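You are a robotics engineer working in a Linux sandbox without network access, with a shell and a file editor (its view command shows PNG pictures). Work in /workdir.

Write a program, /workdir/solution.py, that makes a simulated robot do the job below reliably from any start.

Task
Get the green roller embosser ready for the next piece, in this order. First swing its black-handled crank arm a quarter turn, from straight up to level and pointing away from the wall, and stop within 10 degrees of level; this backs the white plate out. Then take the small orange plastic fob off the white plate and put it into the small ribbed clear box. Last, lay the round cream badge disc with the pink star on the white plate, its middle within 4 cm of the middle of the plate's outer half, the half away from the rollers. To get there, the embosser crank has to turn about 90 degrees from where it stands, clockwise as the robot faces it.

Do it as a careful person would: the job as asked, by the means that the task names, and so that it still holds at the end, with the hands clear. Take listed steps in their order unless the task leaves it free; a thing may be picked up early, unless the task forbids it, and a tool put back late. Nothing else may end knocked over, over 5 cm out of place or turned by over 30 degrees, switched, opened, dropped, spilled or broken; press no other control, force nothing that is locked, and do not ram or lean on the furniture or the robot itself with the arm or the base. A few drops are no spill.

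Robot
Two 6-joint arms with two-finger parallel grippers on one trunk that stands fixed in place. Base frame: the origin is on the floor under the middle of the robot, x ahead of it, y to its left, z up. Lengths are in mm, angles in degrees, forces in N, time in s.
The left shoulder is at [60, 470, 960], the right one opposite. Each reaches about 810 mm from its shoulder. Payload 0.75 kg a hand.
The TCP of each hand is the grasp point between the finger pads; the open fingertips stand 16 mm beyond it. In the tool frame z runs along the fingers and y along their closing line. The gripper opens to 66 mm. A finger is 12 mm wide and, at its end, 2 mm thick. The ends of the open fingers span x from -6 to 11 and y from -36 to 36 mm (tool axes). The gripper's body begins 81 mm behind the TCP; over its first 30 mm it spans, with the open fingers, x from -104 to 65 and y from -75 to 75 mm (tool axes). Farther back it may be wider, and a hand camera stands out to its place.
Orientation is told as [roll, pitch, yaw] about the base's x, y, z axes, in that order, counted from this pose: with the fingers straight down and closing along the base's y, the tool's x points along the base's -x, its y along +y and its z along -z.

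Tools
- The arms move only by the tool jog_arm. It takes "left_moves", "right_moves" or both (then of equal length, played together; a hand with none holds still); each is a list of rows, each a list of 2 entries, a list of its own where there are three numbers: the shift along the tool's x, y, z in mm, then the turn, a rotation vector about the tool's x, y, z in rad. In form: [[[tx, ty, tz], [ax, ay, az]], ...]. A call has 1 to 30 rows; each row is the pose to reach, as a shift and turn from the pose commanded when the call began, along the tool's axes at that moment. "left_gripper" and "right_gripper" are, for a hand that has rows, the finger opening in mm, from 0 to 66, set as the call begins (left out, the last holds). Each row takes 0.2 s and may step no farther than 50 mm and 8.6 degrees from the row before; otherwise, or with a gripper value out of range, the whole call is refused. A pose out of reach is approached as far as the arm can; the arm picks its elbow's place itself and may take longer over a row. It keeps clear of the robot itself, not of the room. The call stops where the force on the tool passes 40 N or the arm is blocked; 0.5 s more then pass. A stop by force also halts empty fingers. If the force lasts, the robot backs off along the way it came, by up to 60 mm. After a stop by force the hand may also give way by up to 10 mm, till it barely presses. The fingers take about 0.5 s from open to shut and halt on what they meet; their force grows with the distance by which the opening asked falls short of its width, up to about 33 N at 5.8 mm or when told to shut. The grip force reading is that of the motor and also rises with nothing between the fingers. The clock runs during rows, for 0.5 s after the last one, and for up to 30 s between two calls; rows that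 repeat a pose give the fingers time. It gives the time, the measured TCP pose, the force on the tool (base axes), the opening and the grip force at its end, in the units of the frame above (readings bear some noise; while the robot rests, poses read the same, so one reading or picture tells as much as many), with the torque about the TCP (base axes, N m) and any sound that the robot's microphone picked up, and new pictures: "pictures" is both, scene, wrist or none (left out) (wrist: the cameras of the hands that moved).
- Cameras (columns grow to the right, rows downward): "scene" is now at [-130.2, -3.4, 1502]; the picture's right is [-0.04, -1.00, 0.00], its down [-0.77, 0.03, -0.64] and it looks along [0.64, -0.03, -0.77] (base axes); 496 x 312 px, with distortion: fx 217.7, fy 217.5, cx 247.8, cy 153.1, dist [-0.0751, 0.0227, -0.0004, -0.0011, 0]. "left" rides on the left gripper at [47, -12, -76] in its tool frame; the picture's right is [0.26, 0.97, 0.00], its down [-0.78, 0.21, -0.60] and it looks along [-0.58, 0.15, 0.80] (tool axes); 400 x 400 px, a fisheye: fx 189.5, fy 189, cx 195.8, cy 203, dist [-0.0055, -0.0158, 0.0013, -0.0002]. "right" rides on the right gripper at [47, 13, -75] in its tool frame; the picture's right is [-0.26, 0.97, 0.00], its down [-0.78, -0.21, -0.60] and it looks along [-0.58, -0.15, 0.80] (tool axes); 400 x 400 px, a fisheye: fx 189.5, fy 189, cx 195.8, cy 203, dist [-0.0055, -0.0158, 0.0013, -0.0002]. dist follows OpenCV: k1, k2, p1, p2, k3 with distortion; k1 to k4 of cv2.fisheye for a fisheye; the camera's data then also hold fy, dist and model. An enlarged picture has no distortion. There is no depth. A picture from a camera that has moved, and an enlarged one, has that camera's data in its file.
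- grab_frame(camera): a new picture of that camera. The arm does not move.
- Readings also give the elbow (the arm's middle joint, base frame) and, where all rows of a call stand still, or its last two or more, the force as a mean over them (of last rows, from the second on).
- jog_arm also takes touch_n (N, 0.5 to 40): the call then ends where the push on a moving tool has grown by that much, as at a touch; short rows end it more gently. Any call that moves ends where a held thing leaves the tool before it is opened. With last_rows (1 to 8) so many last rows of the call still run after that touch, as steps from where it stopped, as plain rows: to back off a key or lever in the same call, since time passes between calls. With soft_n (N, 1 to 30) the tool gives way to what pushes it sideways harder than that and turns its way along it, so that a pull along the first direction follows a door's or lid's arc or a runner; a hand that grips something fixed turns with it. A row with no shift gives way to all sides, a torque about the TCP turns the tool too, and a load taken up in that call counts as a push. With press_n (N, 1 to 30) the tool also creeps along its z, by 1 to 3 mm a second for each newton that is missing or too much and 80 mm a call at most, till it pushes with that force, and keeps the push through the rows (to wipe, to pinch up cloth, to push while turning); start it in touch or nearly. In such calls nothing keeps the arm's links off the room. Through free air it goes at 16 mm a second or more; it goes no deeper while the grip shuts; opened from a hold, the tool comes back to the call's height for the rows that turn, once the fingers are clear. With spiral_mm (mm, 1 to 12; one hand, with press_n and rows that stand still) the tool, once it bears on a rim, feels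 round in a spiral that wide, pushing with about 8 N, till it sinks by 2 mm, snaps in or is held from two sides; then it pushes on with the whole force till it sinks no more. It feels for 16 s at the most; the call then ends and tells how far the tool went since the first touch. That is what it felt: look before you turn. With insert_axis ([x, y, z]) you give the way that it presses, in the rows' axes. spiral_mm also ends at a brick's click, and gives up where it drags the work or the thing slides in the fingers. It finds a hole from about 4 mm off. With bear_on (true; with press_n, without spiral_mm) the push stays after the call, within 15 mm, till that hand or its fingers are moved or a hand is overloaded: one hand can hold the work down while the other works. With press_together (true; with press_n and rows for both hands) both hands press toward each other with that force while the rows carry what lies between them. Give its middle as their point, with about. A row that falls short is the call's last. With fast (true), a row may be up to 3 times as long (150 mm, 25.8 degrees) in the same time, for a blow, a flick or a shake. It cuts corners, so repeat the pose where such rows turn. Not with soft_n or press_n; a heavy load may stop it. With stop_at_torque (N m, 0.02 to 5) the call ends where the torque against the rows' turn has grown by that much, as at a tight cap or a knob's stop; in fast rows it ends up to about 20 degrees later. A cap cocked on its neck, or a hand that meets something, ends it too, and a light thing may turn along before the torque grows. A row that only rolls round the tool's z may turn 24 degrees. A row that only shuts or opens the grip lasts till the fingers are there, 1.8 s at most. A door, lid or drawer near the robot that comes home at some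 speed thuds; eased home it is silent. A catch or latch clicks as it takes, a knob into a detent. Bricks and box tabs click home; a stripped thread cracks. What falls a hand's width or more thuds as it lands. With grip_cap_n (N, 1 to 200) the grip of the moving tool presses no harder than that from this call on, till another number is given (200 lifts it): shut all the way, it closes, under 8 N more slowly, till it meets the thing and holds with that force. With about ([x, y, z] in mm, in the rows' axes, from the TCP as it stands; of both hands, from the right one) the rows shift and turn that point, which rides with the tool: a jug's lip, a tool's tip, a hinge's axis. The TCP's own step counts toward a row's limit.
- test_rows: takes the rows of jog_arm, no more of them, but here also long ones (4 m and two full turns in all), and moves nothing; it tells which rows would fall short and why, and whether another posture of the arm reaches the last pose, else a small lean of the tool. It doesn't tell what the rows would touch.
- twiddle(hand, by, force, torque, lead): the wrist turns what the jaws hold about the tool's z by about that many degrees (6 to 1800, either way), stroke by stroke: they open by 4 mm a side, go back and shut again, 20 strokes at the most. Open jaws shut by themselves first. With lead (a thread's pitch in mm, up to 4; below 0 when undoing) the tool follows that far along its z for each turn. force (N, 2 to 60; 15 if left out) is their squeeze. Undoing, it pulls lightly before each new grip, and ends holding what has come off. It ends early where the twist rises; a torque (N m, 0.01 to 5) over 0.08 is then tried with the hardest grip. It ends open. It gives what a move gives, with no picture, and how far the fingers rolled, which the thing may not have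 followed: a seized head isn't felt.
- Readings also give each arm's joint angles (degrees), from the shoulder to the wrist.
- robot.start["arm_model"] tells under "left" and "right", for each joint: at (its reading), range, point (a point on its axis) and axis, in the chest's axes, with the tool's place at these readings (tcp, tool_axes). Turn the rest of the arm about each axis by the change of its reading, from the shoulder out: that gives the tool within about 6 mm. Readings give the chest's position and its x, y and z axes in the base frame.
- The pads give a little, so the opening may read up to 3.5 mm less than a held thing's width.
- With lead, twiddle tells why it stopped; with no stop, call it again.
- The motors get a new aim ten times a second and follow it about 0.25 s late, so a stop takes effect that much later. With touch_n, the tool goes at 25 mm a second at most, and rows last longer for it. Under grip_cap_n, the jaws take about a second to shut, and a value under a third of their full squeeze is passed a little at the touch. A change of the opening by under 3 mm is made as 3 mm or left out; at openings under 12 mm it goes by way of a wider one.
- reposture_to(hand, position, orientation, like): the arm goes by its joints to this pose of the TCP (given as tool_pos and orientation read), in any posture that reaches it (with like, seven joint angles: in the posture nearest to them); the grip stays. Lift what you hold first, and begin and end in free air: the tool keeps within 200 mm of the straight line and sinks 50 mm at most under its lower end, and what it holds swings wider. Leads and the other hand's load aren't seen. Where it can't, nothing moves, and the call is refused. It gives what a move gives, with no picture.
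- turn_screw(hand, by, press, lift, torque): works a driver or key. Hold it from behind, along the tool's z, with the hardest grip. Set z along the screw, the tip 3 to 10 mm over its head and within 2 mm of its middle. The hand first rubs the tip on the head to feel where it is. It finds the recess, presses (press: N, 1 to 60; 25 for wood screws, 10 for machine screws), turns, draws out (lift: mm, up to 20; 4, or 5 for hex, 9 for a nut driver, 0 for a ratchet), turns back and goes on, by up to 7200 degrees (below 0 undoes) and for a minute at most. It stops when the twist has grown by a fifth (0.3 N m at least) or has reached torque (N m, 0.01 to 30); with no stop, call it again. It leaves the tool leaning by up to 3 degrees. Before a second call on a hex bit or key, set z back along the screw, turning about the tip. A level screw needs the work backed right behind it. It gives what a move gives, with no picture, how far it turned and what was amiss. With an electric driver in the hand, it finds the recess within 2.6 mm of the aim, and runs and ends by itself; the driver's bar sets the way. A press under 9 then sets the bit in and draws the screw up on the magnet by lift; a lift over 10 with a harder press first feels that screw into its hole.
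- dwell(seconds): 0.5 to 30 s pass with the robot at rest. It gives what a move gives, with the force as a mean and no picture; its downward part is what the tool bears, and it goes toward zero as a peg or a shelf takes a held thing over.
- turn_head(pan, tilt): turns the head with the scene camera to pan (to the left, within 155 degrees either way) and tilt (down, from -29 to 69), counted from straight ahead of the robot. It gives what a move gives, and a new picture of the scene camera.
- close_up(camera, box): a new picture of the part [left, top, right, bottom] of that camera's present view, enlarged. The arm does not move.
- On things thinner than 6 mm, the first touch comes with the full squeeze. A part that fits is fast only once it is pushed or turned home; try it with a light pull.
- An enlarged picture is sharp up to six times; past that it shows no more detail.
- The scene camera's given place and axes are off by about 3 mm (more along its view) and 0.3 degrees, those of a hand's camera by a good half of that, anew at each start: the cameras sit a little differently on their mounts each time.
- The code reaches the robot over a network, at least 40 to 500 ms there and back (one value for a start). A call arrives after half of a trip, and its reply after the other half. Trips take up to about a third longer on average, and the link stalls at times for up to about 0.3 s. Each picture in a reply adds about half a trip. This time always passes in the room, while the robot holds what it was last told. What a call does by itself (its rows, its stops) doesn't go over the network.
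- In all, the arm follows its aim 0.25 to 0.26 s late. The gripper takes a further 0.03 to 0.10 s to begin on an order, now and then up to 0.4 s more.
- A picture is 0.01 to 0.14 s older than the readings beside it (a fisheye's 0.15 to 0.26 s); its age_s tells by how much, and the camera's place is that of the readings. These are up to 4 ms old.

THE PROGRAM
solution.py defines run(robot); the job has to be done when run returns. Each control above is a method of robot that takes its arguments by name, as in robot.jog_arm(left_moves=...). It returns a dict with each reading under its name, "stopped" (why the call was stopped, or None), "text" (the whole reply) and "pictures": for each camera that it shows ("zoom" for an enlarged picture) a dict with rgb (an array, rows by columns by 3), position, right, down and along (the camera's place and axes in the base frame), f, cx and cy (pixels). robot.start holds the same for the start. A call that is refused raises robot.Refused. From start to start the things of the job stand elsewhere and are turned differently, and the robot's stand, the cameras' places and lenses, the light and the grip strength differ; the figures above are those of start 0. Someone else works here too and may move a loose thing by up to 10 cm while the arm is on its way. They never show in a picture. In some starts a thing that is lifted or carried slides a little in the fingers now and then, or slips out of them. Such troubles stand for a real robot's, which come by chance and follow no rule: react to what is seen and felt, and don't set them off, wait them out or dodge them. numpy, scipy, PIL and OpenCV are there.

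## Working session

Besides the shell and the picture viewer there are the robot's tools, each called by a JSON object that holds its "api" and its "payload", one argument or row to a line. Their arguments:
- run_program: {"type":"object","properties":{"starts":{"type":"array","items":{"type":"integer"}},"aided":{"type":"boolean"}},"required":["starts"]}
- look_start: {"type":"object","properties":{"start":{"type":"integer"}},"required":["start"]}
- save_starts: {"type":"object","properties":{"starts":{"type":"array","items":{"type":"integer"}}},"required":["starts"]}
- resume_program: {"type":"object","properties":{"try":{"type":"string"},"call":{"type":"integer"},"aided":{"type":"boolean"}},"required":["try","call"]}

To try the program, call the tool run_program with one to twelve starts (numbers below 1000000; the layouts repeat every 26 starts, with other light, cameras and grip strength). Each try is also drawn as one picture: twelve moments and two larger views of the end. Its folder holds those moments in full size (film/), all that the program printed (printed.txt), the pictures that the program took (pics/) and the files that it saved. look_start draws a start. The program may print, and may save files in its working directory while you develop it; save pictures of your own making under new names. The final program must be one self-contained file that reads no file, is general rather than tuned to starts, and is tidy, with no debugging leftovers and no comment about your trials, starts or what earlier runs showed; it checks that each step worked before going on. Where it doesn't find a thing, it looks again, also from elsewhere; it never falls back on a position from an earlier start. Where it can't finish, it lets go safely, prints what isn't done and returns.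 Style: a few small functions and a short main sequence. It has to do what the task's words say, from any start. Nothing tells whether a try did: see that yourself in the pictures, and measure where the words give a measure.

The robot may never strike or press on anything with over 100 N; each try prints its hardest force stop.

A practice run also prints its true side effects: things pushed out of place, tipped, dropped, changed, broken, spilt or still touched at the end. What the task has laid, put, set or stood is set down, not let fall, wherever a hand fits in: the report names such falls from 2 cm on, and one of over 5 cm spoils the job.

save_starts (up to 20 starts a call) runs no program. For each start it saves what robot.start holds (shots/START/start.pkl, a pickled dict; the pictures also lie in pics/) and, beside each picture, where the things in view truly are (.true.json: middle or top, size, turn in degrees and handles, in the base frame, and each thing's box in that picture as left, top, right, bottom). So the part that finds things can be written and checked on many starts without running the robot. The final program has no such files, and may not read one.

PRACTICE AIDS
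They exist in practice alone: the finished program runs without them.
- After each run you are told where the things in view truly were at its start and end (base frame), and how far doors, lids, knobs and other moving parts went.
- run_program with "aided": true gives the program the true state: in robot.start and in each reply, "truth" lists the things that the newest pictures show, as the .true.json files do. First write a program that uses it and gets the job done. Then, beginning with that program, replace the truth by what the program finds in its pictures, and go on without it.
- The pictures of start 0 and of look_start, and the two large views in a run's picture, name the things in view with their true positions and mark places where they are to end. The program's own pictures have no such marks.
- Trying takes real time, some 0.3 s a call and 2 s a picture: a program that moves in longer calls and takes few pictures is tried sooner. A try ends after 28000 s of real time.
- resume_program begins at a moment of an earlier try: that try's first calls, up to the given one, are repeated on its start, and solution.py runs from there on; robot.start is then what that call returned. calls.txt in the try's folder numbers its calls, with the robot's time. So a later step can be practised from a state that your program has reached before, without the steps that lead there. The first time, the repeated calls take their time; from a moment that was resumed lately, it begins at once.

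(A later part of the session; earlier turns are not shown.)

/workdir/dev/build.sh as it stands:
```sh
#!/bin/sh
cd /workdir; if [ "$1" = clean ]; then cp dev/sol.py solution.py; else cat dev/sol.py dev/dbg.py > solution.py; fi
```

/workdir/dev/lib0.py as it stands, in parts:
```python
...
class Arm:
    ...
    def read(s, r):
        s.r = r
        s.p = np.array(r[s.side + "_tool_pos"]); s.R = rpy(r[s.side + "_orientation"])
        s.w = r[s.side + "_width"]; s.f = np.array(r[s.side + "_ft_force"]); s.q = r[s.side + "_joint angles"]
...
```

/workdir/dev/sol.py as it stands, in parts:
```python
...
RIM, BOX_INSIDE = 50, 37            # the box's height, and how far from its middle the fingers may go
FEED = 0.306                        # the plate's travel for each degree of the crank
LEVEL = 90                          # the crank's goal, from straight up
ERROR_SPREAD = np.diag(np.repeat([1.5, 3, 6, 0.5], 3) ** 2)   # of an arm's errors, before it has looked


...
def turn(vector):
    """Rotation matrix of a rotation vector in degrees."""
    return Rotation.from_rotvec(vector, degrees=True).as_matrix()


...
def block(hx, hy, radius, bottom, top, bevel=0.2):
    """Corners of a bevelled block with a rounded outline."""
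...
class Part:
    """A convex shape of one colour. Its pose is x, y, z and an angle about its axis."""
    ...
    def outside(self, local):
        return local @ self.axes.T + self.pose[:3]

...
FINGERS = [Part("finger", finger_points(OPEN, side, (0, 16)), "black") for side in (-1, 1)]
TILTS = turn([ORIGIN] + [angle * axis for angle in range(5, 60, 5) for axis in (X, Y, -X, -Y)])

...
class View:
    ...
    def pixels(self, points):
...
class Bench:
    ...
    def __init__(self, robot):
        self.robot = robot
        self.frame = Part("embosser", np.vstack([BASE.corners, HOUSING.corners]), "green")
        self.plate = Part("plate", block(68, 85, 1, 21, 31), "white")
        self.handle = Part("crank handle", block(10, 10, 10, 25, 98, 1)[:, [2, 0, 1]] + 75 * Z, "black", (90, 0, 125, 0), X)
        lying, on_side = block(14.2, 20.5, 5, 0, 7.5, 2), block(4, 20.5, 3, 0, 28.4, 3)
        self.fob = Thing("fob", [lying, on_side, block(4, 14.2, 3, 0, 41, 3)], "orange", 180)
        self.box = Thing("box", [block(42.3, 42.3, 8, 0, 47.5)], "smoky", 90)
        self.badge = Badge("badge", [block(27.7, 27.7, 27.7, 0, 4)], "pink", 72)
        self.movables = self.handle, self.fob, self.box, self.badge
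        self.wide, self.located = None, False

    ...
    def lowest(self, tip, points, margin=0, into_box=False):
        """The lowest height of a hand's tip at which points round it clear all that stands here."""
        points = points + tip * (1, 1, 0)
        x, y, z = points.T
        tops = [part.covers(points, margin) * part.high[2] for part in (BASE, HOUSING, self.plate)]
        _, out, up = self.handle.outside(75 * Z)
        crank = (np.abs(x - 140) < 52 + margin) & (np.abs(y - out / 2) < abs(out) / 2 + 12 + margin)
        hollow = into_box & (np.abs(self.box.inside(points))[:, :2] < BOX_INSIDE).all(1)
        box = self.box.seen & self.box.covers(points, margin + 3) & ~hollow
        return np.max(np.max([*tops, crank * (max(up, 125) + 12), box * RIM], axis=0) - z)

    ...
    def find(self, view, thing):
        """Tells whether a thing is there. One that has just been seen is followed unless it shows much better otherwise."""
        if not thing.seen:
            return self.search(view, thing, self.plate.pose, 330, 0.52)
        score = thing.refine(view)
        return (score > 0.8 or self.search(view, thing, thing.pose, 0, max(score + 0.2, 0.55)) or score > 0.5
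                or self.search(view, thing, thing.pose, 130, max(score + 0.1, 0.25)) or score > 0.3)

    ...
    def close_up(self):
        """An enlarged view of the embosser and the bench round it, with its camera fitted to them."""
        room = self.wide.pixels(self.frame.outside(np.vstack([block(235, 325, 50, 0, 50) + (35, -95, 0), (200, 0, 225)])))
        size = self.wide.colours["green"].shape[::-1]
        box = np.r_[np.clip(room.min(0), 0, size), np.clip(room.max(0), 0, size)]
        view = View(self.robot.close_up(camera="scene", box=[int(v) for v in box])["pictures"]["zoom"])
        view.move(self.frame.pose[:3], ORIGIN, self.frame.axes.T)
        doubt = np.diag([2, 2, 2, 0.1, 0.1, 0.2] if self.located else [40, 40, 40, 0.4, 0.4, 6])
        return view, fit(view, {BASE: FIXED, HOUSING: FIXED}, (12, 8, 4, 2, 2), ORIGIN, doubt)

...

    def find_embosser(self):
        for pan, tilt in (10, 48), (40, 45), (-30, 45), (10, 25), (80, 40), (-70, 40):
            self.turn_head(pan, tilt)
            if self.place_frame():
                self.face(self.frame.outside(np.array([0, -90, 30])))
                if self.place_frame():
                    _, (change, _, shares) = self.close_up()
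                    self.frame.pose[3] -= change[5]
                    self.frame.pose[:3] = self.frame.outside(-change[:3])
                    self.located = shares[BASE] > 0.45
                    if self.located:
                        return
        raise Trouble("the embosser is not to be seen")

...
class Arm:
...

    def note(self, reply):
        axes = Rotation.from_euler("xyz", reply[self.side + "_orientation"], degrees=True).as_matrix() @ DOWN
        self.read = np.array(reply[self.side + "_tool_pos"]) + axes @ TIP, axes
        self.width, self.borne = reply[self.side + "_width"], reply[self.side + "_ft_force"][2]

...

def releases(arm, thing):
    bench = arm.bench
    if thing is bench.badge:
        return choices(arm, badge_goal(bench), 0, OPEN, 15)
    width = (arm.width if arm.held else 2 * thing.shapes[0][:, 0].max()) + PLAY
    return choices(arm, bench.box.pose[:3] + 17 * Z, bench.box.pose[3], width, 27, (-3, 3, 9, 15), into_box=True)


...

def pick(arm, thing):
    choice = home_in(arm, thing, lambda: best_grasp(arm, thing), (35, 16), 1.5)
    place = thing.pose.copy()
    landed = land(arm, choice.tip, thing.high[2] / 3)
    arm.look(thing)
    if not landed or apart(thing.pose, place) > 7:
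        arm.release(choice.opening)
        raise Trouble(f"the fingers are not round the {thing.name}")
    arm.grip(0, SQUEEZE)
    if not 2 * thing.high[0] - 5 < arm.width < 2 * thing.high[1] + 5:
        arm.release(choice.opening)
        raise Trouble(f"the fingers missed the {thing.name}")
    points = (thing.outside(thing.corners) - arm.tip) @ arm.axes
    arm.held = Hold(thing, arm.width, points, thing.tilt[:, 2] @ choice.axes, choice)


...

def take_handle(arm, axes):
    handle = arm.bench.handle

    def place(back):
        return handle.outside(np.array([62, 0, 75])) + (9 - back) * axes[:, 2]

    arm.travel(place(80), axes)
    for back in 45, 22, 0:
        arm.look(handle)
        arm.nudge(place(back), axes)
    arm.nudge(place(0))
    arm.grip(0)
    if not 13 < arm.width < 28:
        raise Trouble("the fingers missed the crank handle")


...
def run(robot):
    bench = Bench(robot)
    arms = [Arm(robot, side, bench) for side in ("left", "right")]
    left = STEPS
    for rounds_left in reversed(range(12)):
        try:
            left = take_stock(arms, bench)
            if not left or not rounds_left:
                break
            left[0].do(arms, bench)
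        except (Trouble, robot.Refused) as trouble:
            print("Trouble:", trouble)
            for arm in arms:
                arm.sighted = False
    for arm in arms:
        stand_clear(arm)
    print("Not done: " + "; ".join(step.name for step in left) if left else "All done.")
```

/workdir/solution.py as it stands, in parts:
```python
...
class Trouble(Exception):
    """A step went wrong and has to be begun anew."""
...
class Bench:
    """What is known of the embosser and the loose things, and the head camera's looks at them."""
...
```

{"api": "run_program", "payload": {
  "starts": [0,2,3,8,9,13,17,22],
  "aided": true
}}

```text
start 0: the program ran to its end; ended at 313 s after 175 calls; force stops 0; side effects: clear box was pushed out of place; picture: runs/022_start0/film.png
truly, at the start (base frame, mm): embosser crank middle [501.0, 250.0, 977.0], turned to 180.0 degrees (shut 0.0, open 720.0); prepaid fob middle [370.0, 145.0, 835.0], turned -90.0 degrees; ribbed clear box middle [440.0, -25.0, 825.0], turned -90.0 degrees; printed badge front middle [280.0, -20.0, 802.0], turned -90.0 degrees; embosser platen top top [370.0, 195.0, 831.0], turned 0.0 degrees; embosser roller middle [370.0, 250.0, 853.0], turned to 143.2 degrees (shut 0.0, open 360.0); embosser platen middle [370.0, 195.0, 826.0], slid to 55.0 (shut 0.0, open 220.0)
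truly, at the end (base frame, mm): embosser crank middle [501.0, 198.0, 926.0], turned to 90.7 degrees (shut 0.0, open 720.0); prepaid fob middle [491.0, -11.0, 808.0], turned 171.0 degrees; ribbed clear box middle [489.0, -12.0, 825.0], turned -101.0 degrees; printed badge front middle [371.0, 118.0, 833.0], turned -75.0 degrees; embosser platen top top [370.0, 168.0, 831.0], turned 0.0 degrees; embosser roller middle [370.0, 250.0, 853.0], turned to 72.2 degrees (shut 0.0, open 360.0); glitter shaker middle [553.0, 584.0, 1278.0], turned 0.0 degrees; glitter shaker middle [598.0, 584.0, 1278.0], turned 3.0 degrees; embosser platen middle [370.0, 168.0, 826.0], slid to 27.7 (shut 0.0, open 220.0); taped case of key rings middle [570.0, 655.0, 1310.0], turned 0.0 degrees; glitter shaker middle [641.0, 584.0, 1278.0], turned 13.0 degrees
truly, parts that move: embosser crank turns from 0 (shut) to 720 (open) degrees: 180 at the start, 90.7 to 180.2 on the way, 90.7 at the end; embosser roller turns from 0 (shut) to 360 (open) degrees: 143.2 at the start, 72.2 to 143.4 on the way, 72.2 at the end; embosser platen slides from 0 (shut) to 220 (open) mm: 55 at the start, 27.7 to 55.1 on the way, 27.7 at the end
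Trouble: the head camera does not see the box
All done.

start 2: the program ran to its end; ended at 219 s after 133 calls; force stops 0; side effects: clear box was pushed out of place; picture: runs/022_start2/film.png
truly, at the start (base frame, mm): embosser crank middle [501.0, 350.0, 977.0], turned to 180.0 degrees (shut 0.0, open 720.0); prepaid fob middle [370.0, 245.0, 835.0], turned -90.0 degrees; ribbed clear box middle [440.0, 75.0, 825.0], turned -90.0 degrees; printed badge front middle [280.0, 80.0, 802.0], turned -90.0 degrees; embosser platen top top [370.0, 295.0, 831.0], turned 0.0 degrees; embosser platen middle [370.0, 295.0, 826.0], slid to 55.0 (shut 0.0, open 220.0)
truly, at the end (base frame, mm): embosser crank middle [501.0, 298.0, 926.0], turned to 91.2 degrees (shut 0.0, open 720.0); prepaid fob middle [513.0, 86.0, 808.0], turned -21.0 degrees; ribbed clear box middle [516.0, 84.0, 825.0], turned -113.0 degrees; printed badge front middle [371.0, 219.0, 833.0], turned -74.0 degrees; embosser platen top top [370.0, 268.0, 831.0], turned 0.0 degrees; embosser roller middle [370.0, 350.0, 853.0], turned to 72.6 degrees (shut 0.0, open 360.0); embosser platen middle [370.0, 268.0, 826.0], slid to 27.9 (shut 0.0, open 220.0); glitter shaker middle [510.0, 684.0, 1278.0], turned 8.0 degrees
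truly, parts that move: embosser crank turns from 0 (shut) to 720 (open) degrees: 180 at the start, 91.2 to 180 on the way, 91.2 at the end; embosser platen slides from 0 (shut) to 220 (open) mm: 55 at the start, 27.9 to 55 on the way, 27.9 at the end; embosser roller turns from 0 (shut) to 360 (open) degrees: 72.7 at the start, 72.6 to 72.7 on the way, 72.6 at the end
All done.

start 3: the program ran to its end; ended at 289 s after 141 calls; force stops 0; side effects: none; picture: runs/022_start3/film.png
truly, at the start (base frame, mm): embosser crank middle [501.0, 200.0, 977.0], turned to 180.0 degrees (shut 0.0, open 720.0); prepaid fob middle [370.0, 95.0, 835.0], turned -90.0 degrees; ribbed clear box middle [440.0, -75.0, 825.0], turned -90.0 degrees; printed badge front middle [280.0, -70.0, 802.0], turned -90.0 degrees; embosser platen top top [370.0, 145.0, 831.0], turned 0.0 degrees; glitter shaker middle [510.0, 534.0, 1278.0], turned 8.0 degrees; glitter shaker middle [553.0, 534.0, 1278.0], turned 0.0 degrees; taped case of key rings middle [570.0, 605.0, 1310.0], turned 0.0 degrees; embosser roller middle [370.0, 200.0, 853.0], turned to 143.2 degrees (shut 0.0, open 360.0)
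truly, at the end (base frame, mm): embosser crank middle [501.0, 148.0, 926.0], turned to 90.9 degrees (shut 0.0, open 720.0); prepaid fob middle [472.0, -81.0, 808.0], turned -157.0 degrees; ribbed clear box middle [473.0, -81.0, 825.0], turned -68.0 degrees; printed badge front middle [369.0, 70.0, 833.0], turned -90.0 degrees; embosser platen top top [370.0, 118.0, 831.0], turned 0.0 degrees; glitter shaker middle [510.0, 534.0, 1278.0], turned 8.0 degrees; glitter shaker middle [553.0, 534.0, 1278.0], turned 0.0 degrees; embosser roller middle [370.0, 200.0, 853.0], turned to 72.4 degrees (shut 0.0, open 360.0); glitter shaker middle [598.0, 534.0, 1278.0], turned 3.0 degrees; taped case of key rings middle [570.0, 605.0, 1310.0], turned 0.0 degrees; glitter shaker middle [641.0, 534.0, 1278.0], turned 13.0 degrees; embosser platen middle [370.0, 118.0, 826.0], slid to 27.8 (shut 0.0, open 220.0)
truly, parts that move: embosser crank turns from 0 (shut) to 720 (open) degrees: 180 at the start, 90.9 to 181 on the way, 90.9 at the end; embosser roller turns from 0 (shut) to 360 (open) degrees: 143.2 at the start, 72.4 to 144.1 on the way, 72.4 at the end; embosser platen slides from 0 (shut) to 220 (open) mm: 55 at the start, 27.8 to 55.3 on the way, 27.8 at the end
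All done.

start 8: the program ran to its end; ended at 227 s after 138 calls; force stops 0; side effects: none; picture: runs/022_start8/film.png
truly, at the start (base frame, mm): embosser crank middle [551.0, 250.0, 977.0], turned to 180.0 degrees (shut 0.0, open 720.0); prepaid fob middle [420.0, 145.0, 835.0], turned -90.0 degrees; ribbed clear box middle [490.0, -25.0, 825.0], turned -90.0 degrees; printed badge front middle [330.0, -20.0, 802.0], turned -90.0 degrees; embosser platen top top [420.0, 195.0, 831.0], turned 0.0 degrees; glitter shaker middle [560.0, 584.0, 1278.0], turned 8.0 degrees; glitter shaker middle [603.0, 584.0, 1278.0], turned 0.0 degrees; glitter shaker middle [648.0, 584.0, 1278.0], turned 3.0 degrees; taped case of key rings middle [620.0, 655.0, 1310.0], turned 0.0 degrees; embosser roller middle [420.0, 250.0, 853.0], turned to 143.2 degrees (shut 0.0, open 360.0); glitter shaker middle [691.0, 584.0, 1278.0], turned 13.0 degrees; embosser platen middle [420.0, 195.0, 826.0], slid to 55.0 (shut 0.0, open 220.0)
truly, at the end (base frame, mm): embosser crank middle [551.0, 198.0, 925.0], turned to 90.3 degrees (shut 0.0, open 720.0); prepaid fob middle [409.0, -15.0, 808.0], turned -90.0 degrees; ribbed clear box middle [407.0, -16.0, 825.0], turned -91.0 degrees; printed badge front middle [419.0, 119.0, 833.0], turned -135.0 degrees; embosser platen top top [420.0, 168.0, 831.0], turned 0.0 degrees; embosser roller middle [420.0, 250.0, 853.0], turned to 71.9 degrees (shut 0.0, open 360.0); embosser platen middle [420.0, 168.0, 826.0], slid to 27.6 (shut 0.0, open 220.0)
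truly, parts that move: embosser crank turns from 0 (shut) to 720 (open) degrees: 180 at the start, 90.3 to 180 on the way, 90.3 at the end; embosser roller turns from 0 (shut) to 360 (open) degrees: 143.2 at the start, 71.9 to 143.2 on the way, 71.9 at the end; embosser platen slides from 0 (shut) to 220 (open) mm: 55 at the start, 27.6 to 55 on the way, 27.6 at the end
All done.

start 9: the program ran to its end; ended at 267 s after 137 calls; force stops 0; side effects: none; picture: runs/022_start9/film.png
truly, at the start (base frame, mm): embosser crank middle [551.0, 300.0, 977.0], turned to 180.0 degrees (shut 0.0, open 720.0); prepaid fob middle [420.0, 195.0, 835.0], turned -90.0 degrees; ribbed clear box middle [490.0, 25.0, 825.0], turned -90.0 degrees; printed badge front middle [330.0, 30.0, 802.0], turned -90.0 degrees; embosser platen top top [420.0, 245.0, 831.0], turned 0.0 degrees; embosser platen middle [420.0, 245.0, 826.0], slid to 55.0 (shut 0.0, open 220.0)
truly, at the end (base frame, mm): embosser crank middle [551.0, 248.0, 926.0], turned to 90.7 degrees (shut 0.0, open 720.0); prepaid fob middle [501.0, 15.0, 808.0], turned -44.0 degrees; ribbed clear box middle [488.0, 28.0, 825.0], turned -90.0 degrees; printed badge front middle [421.0, 167.0, 833.0], turned -74.0 degrees; embosser platen top top [420.0, 218.0, 831.0], turned 0.0 degrees; embosser roller middle [420.0, 300.0, 853.0], turned to 72.2 degrees (shut 0.0, open 360.0); glitter shaker middle [560.0, 634.0, 1278.0], turned 8.0 degrees; embosser platen middle [420.0, 218.0, 826.0], slid to 27.7 (shut 0.0, open 220.0); glitter shaker middle [603.0, 634.0, 1278.0], turned 0.0 degrees
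truly, parts that move: embosser crank turns from 0 (shut) to 720 (open) degrees: 180 at the start, 90.7 to 180 on the way, 90.7 at the end; embosser platen slides from 0 (shut) to 220 (open) mm: 55 at the start, 27.7 to 55 on the way, 27.7 at the end; embosser roller turns from 0 (shut) to 360 (open) degrees: 72.6 at the start, 72.2 to 72.6 on the way, 72.2 at the end
All done.

start 13: the program ran to its end; ended at 336 s after 183 calls; force stops 0; side effects: clear box was pushed out of place; picture: runs/022_start13/film.png
truly, at the start (base frame, mm): embosser crank middle [551.0, 350.0, 977.0], turned to 180.0 degrees (shut 0.0, open 720.0); prepaid fob middle [420.0, 245.0, 835.0], turned -90.0 degrees; ribbed clear box middle [490.0, 75.0, 825.0], turned -90.0 degrees; printed badge front middle [330.0, 80.0, 802.0], turned -90.0 degrees; embosser platen top top [420.0, 295.0, 831.0], turned 0.0 degrees; embosser platen middle [420.0, 295.0, 826.0], slid to 55.0 (shut 0.0, open 220.0)
truly, at the end (base frame, mm): embosser crank middle [551.0, 298.0, 927.0], turned to 91.8 degrees (shut 0.0, open 720.0); prepaid fob middle [593.0, 98.0, 808.0], turned -1.0 degrees; ribbed clear box middle [584.0, 98.0, 825.0], turned -91.0 degrees; printed badge front middle [420.0, 219.0, 833.0], turned -74.0 degrees; embosser platen top top [420.0, 268.0, 831.0], turned 0.0 degrees; embosser roller middle [420.0, 350.0, 853.0], turned to 73.1 degrees (shut 0.0, open 360.0); embosser platen middle [420.0, 268.0, 826.0], slid to 28.1 (shut 0.0, open 220.0); glitter shaker middle [560.0, 684.0, 1278.0], turned 8.0 degrees
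truly, parts that move: embosser crank turns from 0 (shut) to 720 (open) degrees: 180 at the start, 91.8 to 180 on the way, 91.8 at the end; embosser platen slides from 0 (shut) to 220 (open) mm: 55 at the start, 28.1 to 55 on the way, 28.1 at the end; embosser roller turns from 0 (shut) to 360 (open) degrees: 73.3 at the start, 73.1 to 73.3 on the way, 73.1 at the end
Trouble: the head camera does not see the box
All done.

start 17: the program ran to its end; ended at 227 s after 133 calls; force stops 0; side effects: clear box was pushed out of place; picture: runs/022_start17/film.png
truly, at the start (base frame, mm): embosser crank middle [551.0, 350.0, 977.0], turned to 180.0 degrees (shut 0.0, open 720.0); prepaid fob middle [420.0, 245.0, 835.0], turned -90.0 degrees; ribbed clear box middle [490.0, 75.0, 825.0], turned -90.0 degrees; printed badge front middle [330.0, 80.0, 802.0], turned -90.0 degrees; embosser platen top top [420.0, 295.0, 831.0], turned 0.0 degrees; embosser roller middle [420.0, 350.0, 853.0], turned to 143.2 degrees (shut 0.0, open 360.0); embosser platen middle [420.0, 295.0, 826.0], slid to 55.0 (shut 0.0, open 220.0)
truly, at the end (base frame, mm): embosser crank middle [551.0, 298.0, 927.0], turned to 91.7 degrees (shut 0.0, open 720.0); prepaid fob middle [554.0, 97.0, 808.0], turned -16.0 degrees; ribbed clear box middle [553.0, 96.0, 825.0], turned -105.0 degrees; printed badge front middle [420.0, 220.0, 833.0], turned -90.0 degrees; embosser platen top top [420.0, 268.0, 831.0], turned 0.0 degrees; embosser roller middle [420.0, 350.0, 853.0], turned to 73.0 degrees (shut 0.0, open 360.0); embosser platen middle [420.0, 268.0, 826.0], slid to 28.0 (shut 0.0, open 220.0); glitter shaker middle [560.0, 684.0, 1278.0], turned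 8.0 degrees
truly, parts that move: embosser crank turns from 0 (shut) to 720 (open) degrees: 180 at the start, 91.7 to 180 on the way, 91.7 at the end; embosser roller turns from 0 (shut) to 360 (open) degrees: 143.2 at the start, 73 to 143.2 on the way, 73 at the end; embosser platen slides from 0 (shut) to 220 (open) mm: 55 at the start, 28 to 55 on the way, 28 at the end
All done.

start 22: the program ran to its end; ended at 216 s after 125 calls; force stops 1, the hardest at 40 N; side effects: none; picture: runs/022_start22/film.png
truly, at the start (base frame, mm): embosser crank middle [501.0, 350.0, 977.0], turned to 180.0 degrees (shut 0.0, open 720.0); prepaid fob middle [370.0, 245.0, 835.0], turned -90.0 degrees; ribbed clear box middle [440.0, 75.0, 825.0], turned -90.0 degrees; printed badge front middle [280.0, 80.0, 802.0], turned -90.0 degrees; embosser platen top top [370.0, 295.0, 831.0], turned 0.0 degrees; embosser platen middle [370.0, 295.0, 826.0], slid to 55.0 (shut 0.0, open 220.0); glitter shaker middle [510.0, 684.0, 1278.0], turned 8.0 degrees; glitter shaker middle [553.0, 684.0, 1278.0], turned 0.0 degrees
truly, at the end (base frame, mm): embosser crank middle [501.0, 298.0, 927.0], turned to 92.6 degrees (shut 0.0, open 720.0); prepaid fob middle [474.0, 95.0, 808.0], turned -11.0 degrees; ribbed clear box middle [473.0, 91.0, 825.0], turned -99.0 degrees; printed badge front middle [371.0, 218.0, 833.0], turned -74.0 degrees; embosser platen top top [370.0, 268.0, 831.0], turned 0.0 degrees; embosser roller middle [370.0, 350.0, 853.0], turned to 73.7 degrees (shut 0.0, open 360.0); embosser platen middle [370.0, 268.0, 826.0], slid to 28.3 (shut 0.0, open 220.0); glitter shaker middle [510.0, 684.0, 1278.0], turned 8.0 degrees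; glitter shaker middle [553.0, 684.0, 1278.0], turned 0.0 degrees; glitter shaker middle [598.0, 684.0, 1278.0], turned 3.0 degrees
truly, parts that move: embosser crank turns from 0 (shut) to 720 (open) degrees: 180 at the start, 92.6 to 180.4 on the way, 92.6 at the end; embosser platen slides from 0 (shut) to 220 (open) mm: 55 at the start, 28.3 to 55.1 on the way, 28.3 at the end; embosser roller turns from 0 (shut) to 360 (open) degrees: 73.7 at the start, 73.7 to 73.7 on the way, 73.7 at the end
Trouble: the left arm was stopped: stopped in row 4 (left hand): the force on the tool passed its limit at 40 N (the readings are from after the stop); the commanded pose is now the measured one
All done.
```

```bash
cd /workdir; for s in 0 13 2 3 17; do echo "== $s"; grep 'TESTDROP\|LOOK box\|HOMED box\|!! look' runs/022_start$s/log.txt | sed 's/ e\[.*d\[[^]]*\]//; s/  */ /g' | cut -c1-150; done; echo == 22; grep -B6 -A1 'TEXT' runs/022_start22/log.txt | sed 's/  */ /g' | cut -c1-170; grep -n TESTDROP runs/022_start22/log.txt
```

```text
== 0
TESTDROP box [60. 5. 0.] right
TESTDROP done
!! look the head camera does not see the box
 #126 LOOK box[ 119.2 -259.4 0. -12. ] sc0.81 tip[ 112. -252.1 169.6]
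 #128 LOOK box[ 119.2 -259.4 0. -12. ] sc0.81 tip[ 117.1 -259.1 40.3]
 HOMED box cost 20.6 lean 25 heading -12 tip[ 116.3 -258.8 19.8]
== 13
TESTDROP box [90. 3. 0.] left
TESTDROP done
!! look the head camera does not see the box
 #137 LOOK box[ 165. -250.5 0. -0.3] sc0.61 tip[ 162.1 -250.4 74.2]
 #139 LOOK box[ 165. -250.5 0. -0.3] sc0.61 tip[ 164.4 -252.5 40.3] TRUE pre[ 167. -252. 36.]y0t44
 #141 LOOK box[ 165. -250.5 0. -0.3] sc0.61 tip[ 160.7 -249.4 28. ]
 HOMED box cost 16.6 lean 25 heading -0 tip[ 162. -250.4 19.2]
== 2
TESTDROP box [90. 3. 0.] left
TESTDROP done
 #74 LOOK box[ 144.8 -266.2 0. -21.7] sc0.46 tip[ 69.7 -272.7 60.2]
 #87 LOOK box[ 144.8 -266.2 0. -21.7] sc0.61 tip[ 142.6 -265.2 63.3]
 #89 LOOK box[ 144.8 -266.2 0. -21.7] sc0.61 tip[ 144.2 -266.7 34.1]
 HOMED box cost 1.4 lean 10 heading -22 tip[ 142. -265.1 14. ]
== 3
TESTDROP box [28. 12. 0.] right
TESTDROP done
 #77 LOOK box[ 104.3 -280.1 0. 21.9] sc0.56 tip[ 69.8 -275.9 67.9] TRUE pre[ 70. -276. 66.]y-89t9
 #88 LOOK box[ 104.3 -280.1 0. 21.9] sc0.59 tip[ 102. -282.1 68. ]
 #90 LOOK box[ 104.3 -280.1 0. 21.9] sc0.59 tip[ 103.9 -280.3 32.8]
 HOMED box cost 1.0 lean 10 heading 22 tip[ 101.5 -281.3 14. ]
== 17
TESTDROP box [75. 2. 0.] left
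TESTDROP done
 #82 LOOK box[ 134.7 -255.3 0. -14.7] sc0.34 tip[ 67.6 -273.6 63.7]
 #87 LOOK box[ 134.7 -255.3 0. -14.7] sc0.60 tip[ 129.5 -254. 51.7]
 #89 LOOK box[ 134.7 -255.3 0. -14.7] sc0.60 tip[ 133.1 -255.3 39.5]
 HOMED box cost 4.0 lean 15 heading -15 tip[ 131.8 -254.5 14. ]
== 22
TESTDROP box [28. 12. 0.] left
 #40 t78 l tip[ 73.5 -270.9 92.4] lag[1.8 3.5 0.4] w2.4 f[-19. 10.3 0.8] s529
 #42 t80 l tip[ 72.6 -276.4 66.1] lag[2.8 1.6 4.6] w2.4 f[ 4.8 -0.8 4.5] s526
 #43 t82 l tip[ 73.1 -280.3 34.7] lag[ 4.4 -3.8 17.7] w2.1 f[ 5.5 -1.3 14.6] s524
 #44 t84 l tip[ 74.6 -280.4 34. ] lag[ -1.7 -13.6 30.1] w2.1 f[-15.9 4. 21.2] s528 TRUE rib[ 71. -275. 25.]y-91t0
 #45 t85 l tip[ 88.8 -275.1 33.4] lag[ -3.1 -21.9 41.9] w2.1 f[-26.3 4.2 26.1] s536 TRUE rib[ 85. -270. 25.]y-90t0
 TEXT t: 86.7 | left_tool_pos: [489.1, 92.8, 862.1] | left_orientation: [6.5, -51.5, -120.6] | left_ft_force: [9.4, -3.0, 1.5] | left_torque: [0.21, 0.04, -0.14] | left_w
!! send the left arm was stopped: stopped in row 4 (left hand): the force on the tool passed its limit at 40 N (the readings are from after the stop); the commanded pose 
39:TESTDROP box [28. 12.  0.] left
```

```bash
cd /workdir; for s in 9 8; do echo "== $s"; grep 'TESTDROP\|LOOK box\|LOOK fob\|HOMED [bf]\|!! look' runs/022_start$s/log.txt | sed 's/ e\[.*d\[[^]]*\]//; s/  */ /g' | cut -c1-150; done; awk 'length>120{print FILENAME": "FNR": "length}' dev/sol.py
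```

```text
== 9
TESTDROP fob [-40. 40. 0.] left
 #45 LOOK fob[ 0.3 -132.2 31. 0.1] sc0.98 tip[ -0.5 -129.1 101.2]
 #47 LOOK fob[ 0.3 -132.3 31. 0. ] sc0.93 tip[ 4.3 -133.4 71. ]
 #49 LOOK fob[ -0. -132.3 31. 0. ] sc0.86 tip[ 0.4 -134.3 46.7]
 #51 LOOK fob[ -0. -132.3 31. 0.2] sc0.84 tip[ -1.3 -133. 44.7]
 HOMED fob cost 35.1 lean 5 heading -90 tip[ -0. -132.3 31.5]
 #55 LOOK fob[ -0.1 -132.3 31. 0. ] sc0.81 tip[ -0. -132.2 34.3]
TESTDROP done
 #70 LOOK fob[ -40. -120.1 31. 0.1] sc0.98 tip[ -1.9 -130.7 104.1]
 #72 LOOK fob[ -39.9 -120. 31. 0.3] sc0.99 tip[ -39.9 -118.5 89. ]
 #74 LOOK fob[ -39.9 -120.2 31. -0.1] sc0.98 tip[ -39. -120.7 72.9]
 #76 LOOK fob[ -40.1 -120.3 31. -0.4] sc0.98 tip[ -38.6 -121.8 56.5]
 #78 LOOK fob[ -40.2 -120.1 31. -0.3] sc0.93 tip[ -39.1 -121.1 47.4]
 HOMED fob cost 35.9 lean -0 heading -90 tip[ -40.2 -120.1 31. ]
 #82 LOOK fob[ -40.3 -120.1 31. -0.3] sc0.84 tip[ -41.1 -120. 33.1]
 #94 LOOK box[ 70.6 -273.8 0. -0.3] sc0.51 tip[ 82.3 -285.9 63.9]
 #96 LOOK box[ 70.6 -273.8 0. -0.3] sc0.51 tip[ 82.3 -286.2 37.2]
 HOMED box cost 7.0 lean 20 heading -45 tip[ 81.1 -284.5 16.4]
 HOMED badge cost 55.0 lean -0 heading -60 tip[ -90.8 -269.5 0. ]
== 8
TESTDROP box [60. 5. 0.] right
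TESTDROP done
 #57 LOOK fob[ 0.1 -132.2 31. -0.5] sc0.98 tip[ 0.2 -125.9 99.1]
 #59 LOOK fob[ -0.7 -132.5 31. 0.1] sc0.95 tip[ 3.1 -135.8 69.7]
 #61 LOOK fob[ -0.3 -132.8 31. 0.2] sc0.91 tip[ -2.1 -132.9 49. ]
 #63 LOOK fob[ -0.3 -132.7 31. -0.3] sc0.84 tip[ -2.1 -130.8 42.9]
 #65 LOOK fob[ -0.6 -132.5 31. 0.1] sc0.88 tip[ -0.5 -132.5 46.3]
 HOMED fob cost 41.0 lean 5 heading -90 tip[ -0.6 -132.5 31.5]
 #70 LOOK fob[ -1. -132.7 31. 0.2] sc0.82 tip[ -0.6 -132.4 34.2]
 #82 LOOK box[ -3.3 -267.5 0. 0.5] sc0.71 tip[ 82.9 -285.3 67.2]
 #90 LOOK box[ -12.1 -266.4 0. 2. ] sc0.53 tip[ -6.3 -264.6 68.7]
 #92 LOOK box[ -12.1 -266.4 0. 2. ] sc0.53 tip[ -11.3 -262.9 30. ]
 HOMED box cost 2.2 lean 10 heading -90 tip[ -12.1 -263.4 14. ]
 HOMED badge cost 56.1 lean -0 heading -0 tip[ -89.8 -270.5 0. ]
dev/sol.py: 357: 124
dev/sol.py: 415: 124
dev/sol.py: 433: 122
```

```bash
cd /workdir/dev && cp sol.py sol_v8.py && python3 - <<'E'
s=open('sol.py').read()
def rep(a,b):
    global s
    assert s.count(a)==1,(a,s.count(a))
    s=s.replace(a,b)
rep('''        self.handle = Part("crank handle", block(10, 10, 10, 25, 98, 1)[:, [2, 0, 1]] + 75 * Z, "black", (90, 0, 125, 0), X)
''','''        rod = block(10, 10, 10, 25, 98, 1)[:, [2, 0, 1]] + CRANK * Z
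        self.handle = Part("crank handle", rod, "black", (90, 0, 125, 0), X)
''')
rep('''FEED = 0.306 ''','''CRANK = 75                          # from the crank's axis to its handle
FEED = 0.306 ''')
rep("self.handle.outside(75 * Z)","self.handle.outside(CRANK * Z)")
rep("np.array([62, 0, 75])","np.array([62, 0, CRANK])")
rep('''        """Tells whether a thing is there. One that has just been seen is followed unless it shows much better otherwise."""''',
'''        """Tells whether a thing is there. One just seen is followed, unless it shows much better otherwise."""''')
rep('''        room = self.wide.pixels(self.frame.outside(np.vstack([block(235, 325, 50, 0, 50) + (35, -95, 0), (200, 0, 225)])))
''','''        room = self.wide.pixels(self.frame.outside(SURROUNDINGS))
''')
rep('''TILTS = turn(''','''SURROUNDINGS = np.vstack([block(235, 325, 50, 0, 50) + (35, -95, 0), (200, 0, 225)])
TILTS = turn(''')
rep('''ERROR_SPREAD = np.diag(np.repeat([1.5, 3, 6, 0.5], 3) ** 2)   # of an arm's errors, before it has looked
''','''ROUNDS = 12                         # of taking stock and doing the next step
ERROR_SPREAD = np.diag(np.repeat([1.5, 3, 6, 0.5], 3) ** 2)   # of an arm's errors, before it has looked
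''')
rep("reversed(range(12))","reversed(range(ROUNDS))")
rep('''    def find_embosser(self):
''','''    def find_embosser(self):
        """Looks round till the embosser's outline is matched, and fixes the frame to it."""
''')
rep('''    def note(self, reply):
''','''    def note(self, reply):
        """Keeps the readings of a reply."""
''')
rep('''def releases(arm, thing):
''','''def releases(arm, thing):
    """Ways to set a thing down where it is to end."""
''')
rep('''def pick(arm, thing):
''','''def pick(arm, thing):
    """Takes a thing, checking by sight before the fingers shut and by their opening after."""
''')
rep('''def take_handle(arm, axes):
''','''def take_handle(arm, axes):
    """Comes up to the crank handle along the fingers, looking at each stage, and grips it."""
''')
open('sol.py','w').write(s)
E
awk 'length>120{print FILENAME": "FNR": "length}' sol.py; python3 - <<'E'
import ast,re
src=open('/workdir/dev/sol.py').read(); t=ast.parse(src)
names=set()
for n in ast.walk(t):
    if isinstance(n,(ast.FunctionDef,ast.ClassDef)): names.add(n.name)
    if isinstance(n,ast.Name) and isinstance(n.ctx,ast.Store): names.add(n.id)
    if isinstance(n,ast.Attribute) and isinstance(n.ctx,ast.Store): names.add(n.attr)
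    if isinstance(n,ast.alias): names.add((n.asname or n.name))
    if isinstance(n,ast.arg): names.add(n.arg)
print('used once:',[n for n in names if len(re.findall(r'\b'+n+r'\b',src))<2])
print('longest functions',sorted([(n.end_lineno-n.lineno+1,n.name) for n in ast.walk(t) if isinstance(n,ast.FunctionDef)])[-5:])
print(re.findall(r'#.*',src)[-30:])
E
grep -n -i 'start [0-9]\|trial\|debug\|truth\|open(' sol.py; sed -n '/^class Thing/,/^BASE/p' sol.py; sed -n '/^def take_stock/,$p' sol.py
```

```text
used once: ['run']
longest functions [(18, 'turn_crank'), (19, 'choices'), (19, 'home_in'), (23, 'send'), (36, 'fit')]
['# tool axes with the fingers straight down', '# between the fingertips, from the TCP in tool axes', "# from the tip back to the wrist's centre", '# from the elbow to the shoulder, and to the wrist', '# farthest the wrist is sent from the shoulder', '# the soft arm may trail this far below its aim', '# N, on the fob and the badge', '# how much wider the fingers open to let go in a narrow place', '# under a carried thing', "# the box's height, and how far from its middle the fingers may go", "# from the crank's axis to its handle", "# the plate's travel for each degree of the crank", "# the crank's goal, from straight up", '# of taking stock and doing the next step', "# of an arm's errors, before it has looked", '# ---------------------------------------------------------------- geometry', '# ---------------------------------------------------------------- pictures', '# ---------------------------------------------------------------- the bench', '# ---------------------------------------------------------------- the arms', '# ---------------------------------------------------------------- choosing postures', '# ----------------------------------------------------------------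 the steps']
class Thing(Part):
    """A loose part. It has a shape for each side that it can rest on, the usual one first,
    and looks the same again after a turn by period."""

    def __init__(self, name, shapes, colour, period):
        super().__init__(name, shapes[0], colour)
        self.shapes, self.period = shapes, period

    def refine(self, view):
        """Fits the place and angle to the outline in a view; returns how well it shows."""
        fit(view, {self: (10, 10, 0, 20)}, (5, 3, 2))
        return view.shows(self)[0]


class Badge(Thing):
    """Unless seen edge-on it is told by its star, which stays crisp where the disc pales into the bench."""

    STAR_MIDDLE = np.array([-3.3, 0, 4])

    def outline(self, eye):
        if unit(self.inside(eye))[2] < 0.5:
            return self.disc().outline(eye)
        points, normals = star(20.2, 8.6)
        return points + self.STAR_MIDDLE, normals, self.colour

    def disc(self):
        disc = Part("disc", self.corners, "cream", self.pose)
        disc.tilt = self.tilt
        return disc

    def refine(self, view):
        """The star is off centre: of its five like turns, takes the one at which the disc shows best."""
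        score = super().refine(view)
        angles = np.arange(0, 360, self.period)
        shifts = (self.STAR_MIDDLE - turn(angles[:, None] * Z) @ self.STAR_MIDDLE) @ self.axes.T
        best = np.argmax(view.shows(self.disc(), shifts) - 0.15 * self.seen * (angles > 0))
        self.pose = self.pose + np.r_[shifts[best], angles[best]]
        return score


BASE = Part("base", np.vstack([block(89.3, 209.5, 5.5, 3, 16.3), block(80, 200, 1, 3, 20)[-24::6]]), "green")
def take_stock(arms, bench):
    """Empties the hands, takes them away and looks at everything; returns the steps that are left."""
    for arm in arms:
        if arm.held:
            put_back(arm)
        arm.rest()
    bench.survey()
    for arm in arms:
        if not all(part.seen for part in bench.movables):
            bench.examine(overview(arm))
            arm.rest()
    return [step for step in STEPS if not step.done(bench)]


def stand_clear(arm):
    """Sets down whatever is still held where the hand is, and takes the hand away."""
    mishaps = Trouble, arm.robot.Refused
    with suppress(*mishaps):
        if arm.held:
            arm.lower(arm.tip * (1, 1, 0))
    with suppress(*mishaps):
        if arm.held:
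            arm.release(arm.width + PLAY)
        arm.rest()


def run(robot):
    bench = Bench(robot)
    arms = [Arm(robot, side, bench) for side in ("left", "right")]
    left = STEPS
    for rounds_left in reversed(range(ROUNDS)):
        try:
            left = take_stock(arms, bench)
            if not left or not rounds_left:
                break
            left[0].do(arms, bench)
        except (Trouble, robot.Refused) as trouble:
            print("Trouble:", trouble)
            for arm in arms:
                arm.sighted = False
    for arm in arms:
        stand_clear(arm)
    print("Not done: " + "; ".join(step.name for step in left) if left else "All done.")
```

```bash
cd /workdir; sh dev/build.sh; cat >> solution.py <<'E'

# ======== practice harness: make the job fail while the fob is held
ROUNDS = 4
def follow(self): raise Trouble("forced: box not seen")
Bench.follow_box = follow
def put_back(arm): raise Trouble("forced: cannot put back")
E
```

```text
(no output)
```

{"api": "run_program", "payload": {
  "starts": [4],
  "aided": true
}}

```text
start 4: the program ran to its end; ended at 143 s after 69 calls; force stops 0; side effects: none; picture: runs/023_start4/film.png
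truly, at the start (base frame, mm): embosser crank middle [501.0, 200.0, 977.0], turned to 180.0 degrees (shut 0.0, open 720.0); prepaid fob middle [370.0, 95.0, 835.0], turned -90.0 degrees; ribbed clear box middle [440.0, -75.0, 825.0], turned -90.0 degrees; printed badge front middle [280.0, -70.0, 802.0], turned -90.0 degrees; embosser platen top top [370.0, 145.0, 831.0], turned 0.0 degrees; glitter shaker middle [510.0, 534.0, 1278.0], turned 8.0 degrees; glitter shaker middle [553.0, 534.0, 1278.0], turned 0.0 degrees; glitter shaker middle [598.0, 534.0, 1278.0], turned 3.0 degrees; taped case of key rings middle [570.0, 605.0, 1310.0], turned 0.0 degrees; glitter shaker middle [641.0, 534.0, 1278.0], turned 13.0 degrees; embosser roller middle [370.0, 200.0, 853.0], turned to 143.2 degrees (shut 0.0, open 360.0); glitter shaker middle [699.0, 532.0, 1278.0], turned 12.0 degrees
truly, at the end (base frame, mm): embosser crank middle [501.0, 148.0, 926.0], turned to 90.8 degrees (shut 0.0, open 720.0); prepaid fob middle [442.0, -69.0, 808.0], turned -92.0 degrees; ribbed clear box middle [442.0, -76.0, 825.0], turned -89.0 degrees; printed badge front middle [280.0, -70.0, 802.0], turned -90.0 degrees; embosser platen top top [370.0, 118.0, 831.0], turned 0.0 degrees; glitter shaker middle [510.0, 534.0, 1278.0], turned 8.0 degrees; glitter shaker middle [553.0, 534.0, 1278.0], turned 0.0 degrees; embosser roller middle [370.0, 200.0, 853.0], turned to 72.3 degrees (shut 0.0, open 360.0); glitter shaker middle [598.0, 534.0, 1278.0], turned 3.0 degrees; taped case of key rings middle [570.0, 605.0, 1310.0], turned 0.0 degrees; glitter shaker middle [641.0, 534.0, 1278.0], turned 13.0 degrees; embosser platen middle [370.0, 118.0, 826.0], slid to 27.7 (shut 0.0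, open 220.0)
truly, parts that move: embosser crank turns from 0 (shut) to 720 (open) degrees: 180 at the start, 90.8 to 180.4 on the way, 90.8 at the end; embosser roller turns from 0 (shut) to 360 (open) degrees: 143.2 at the start, 72.3 to 143.5 on the way, 72.3 at the end; embosser platen slides from 0 (shut) to 220 (open) mm: 55 at the start, 27.7 to 55.1 on the way, 27.7 at the end
Trouble: forced: box not seen
Trouble: forced: cannot put back
Trouble: forced: cannot put back
Not done: put the fob into the box; lay the badge on the plate
```

```bash
cd /workdir; sh dev/build.sh clean; cmp solution.py dev/sol.py && python3 -c "import solution; print('ok')"; wc -l solution.py; md5sum solution.py
```

```text
ok
994 solution.py
9883297d43fa12fcd187d29b231e56dc  solution.py
```

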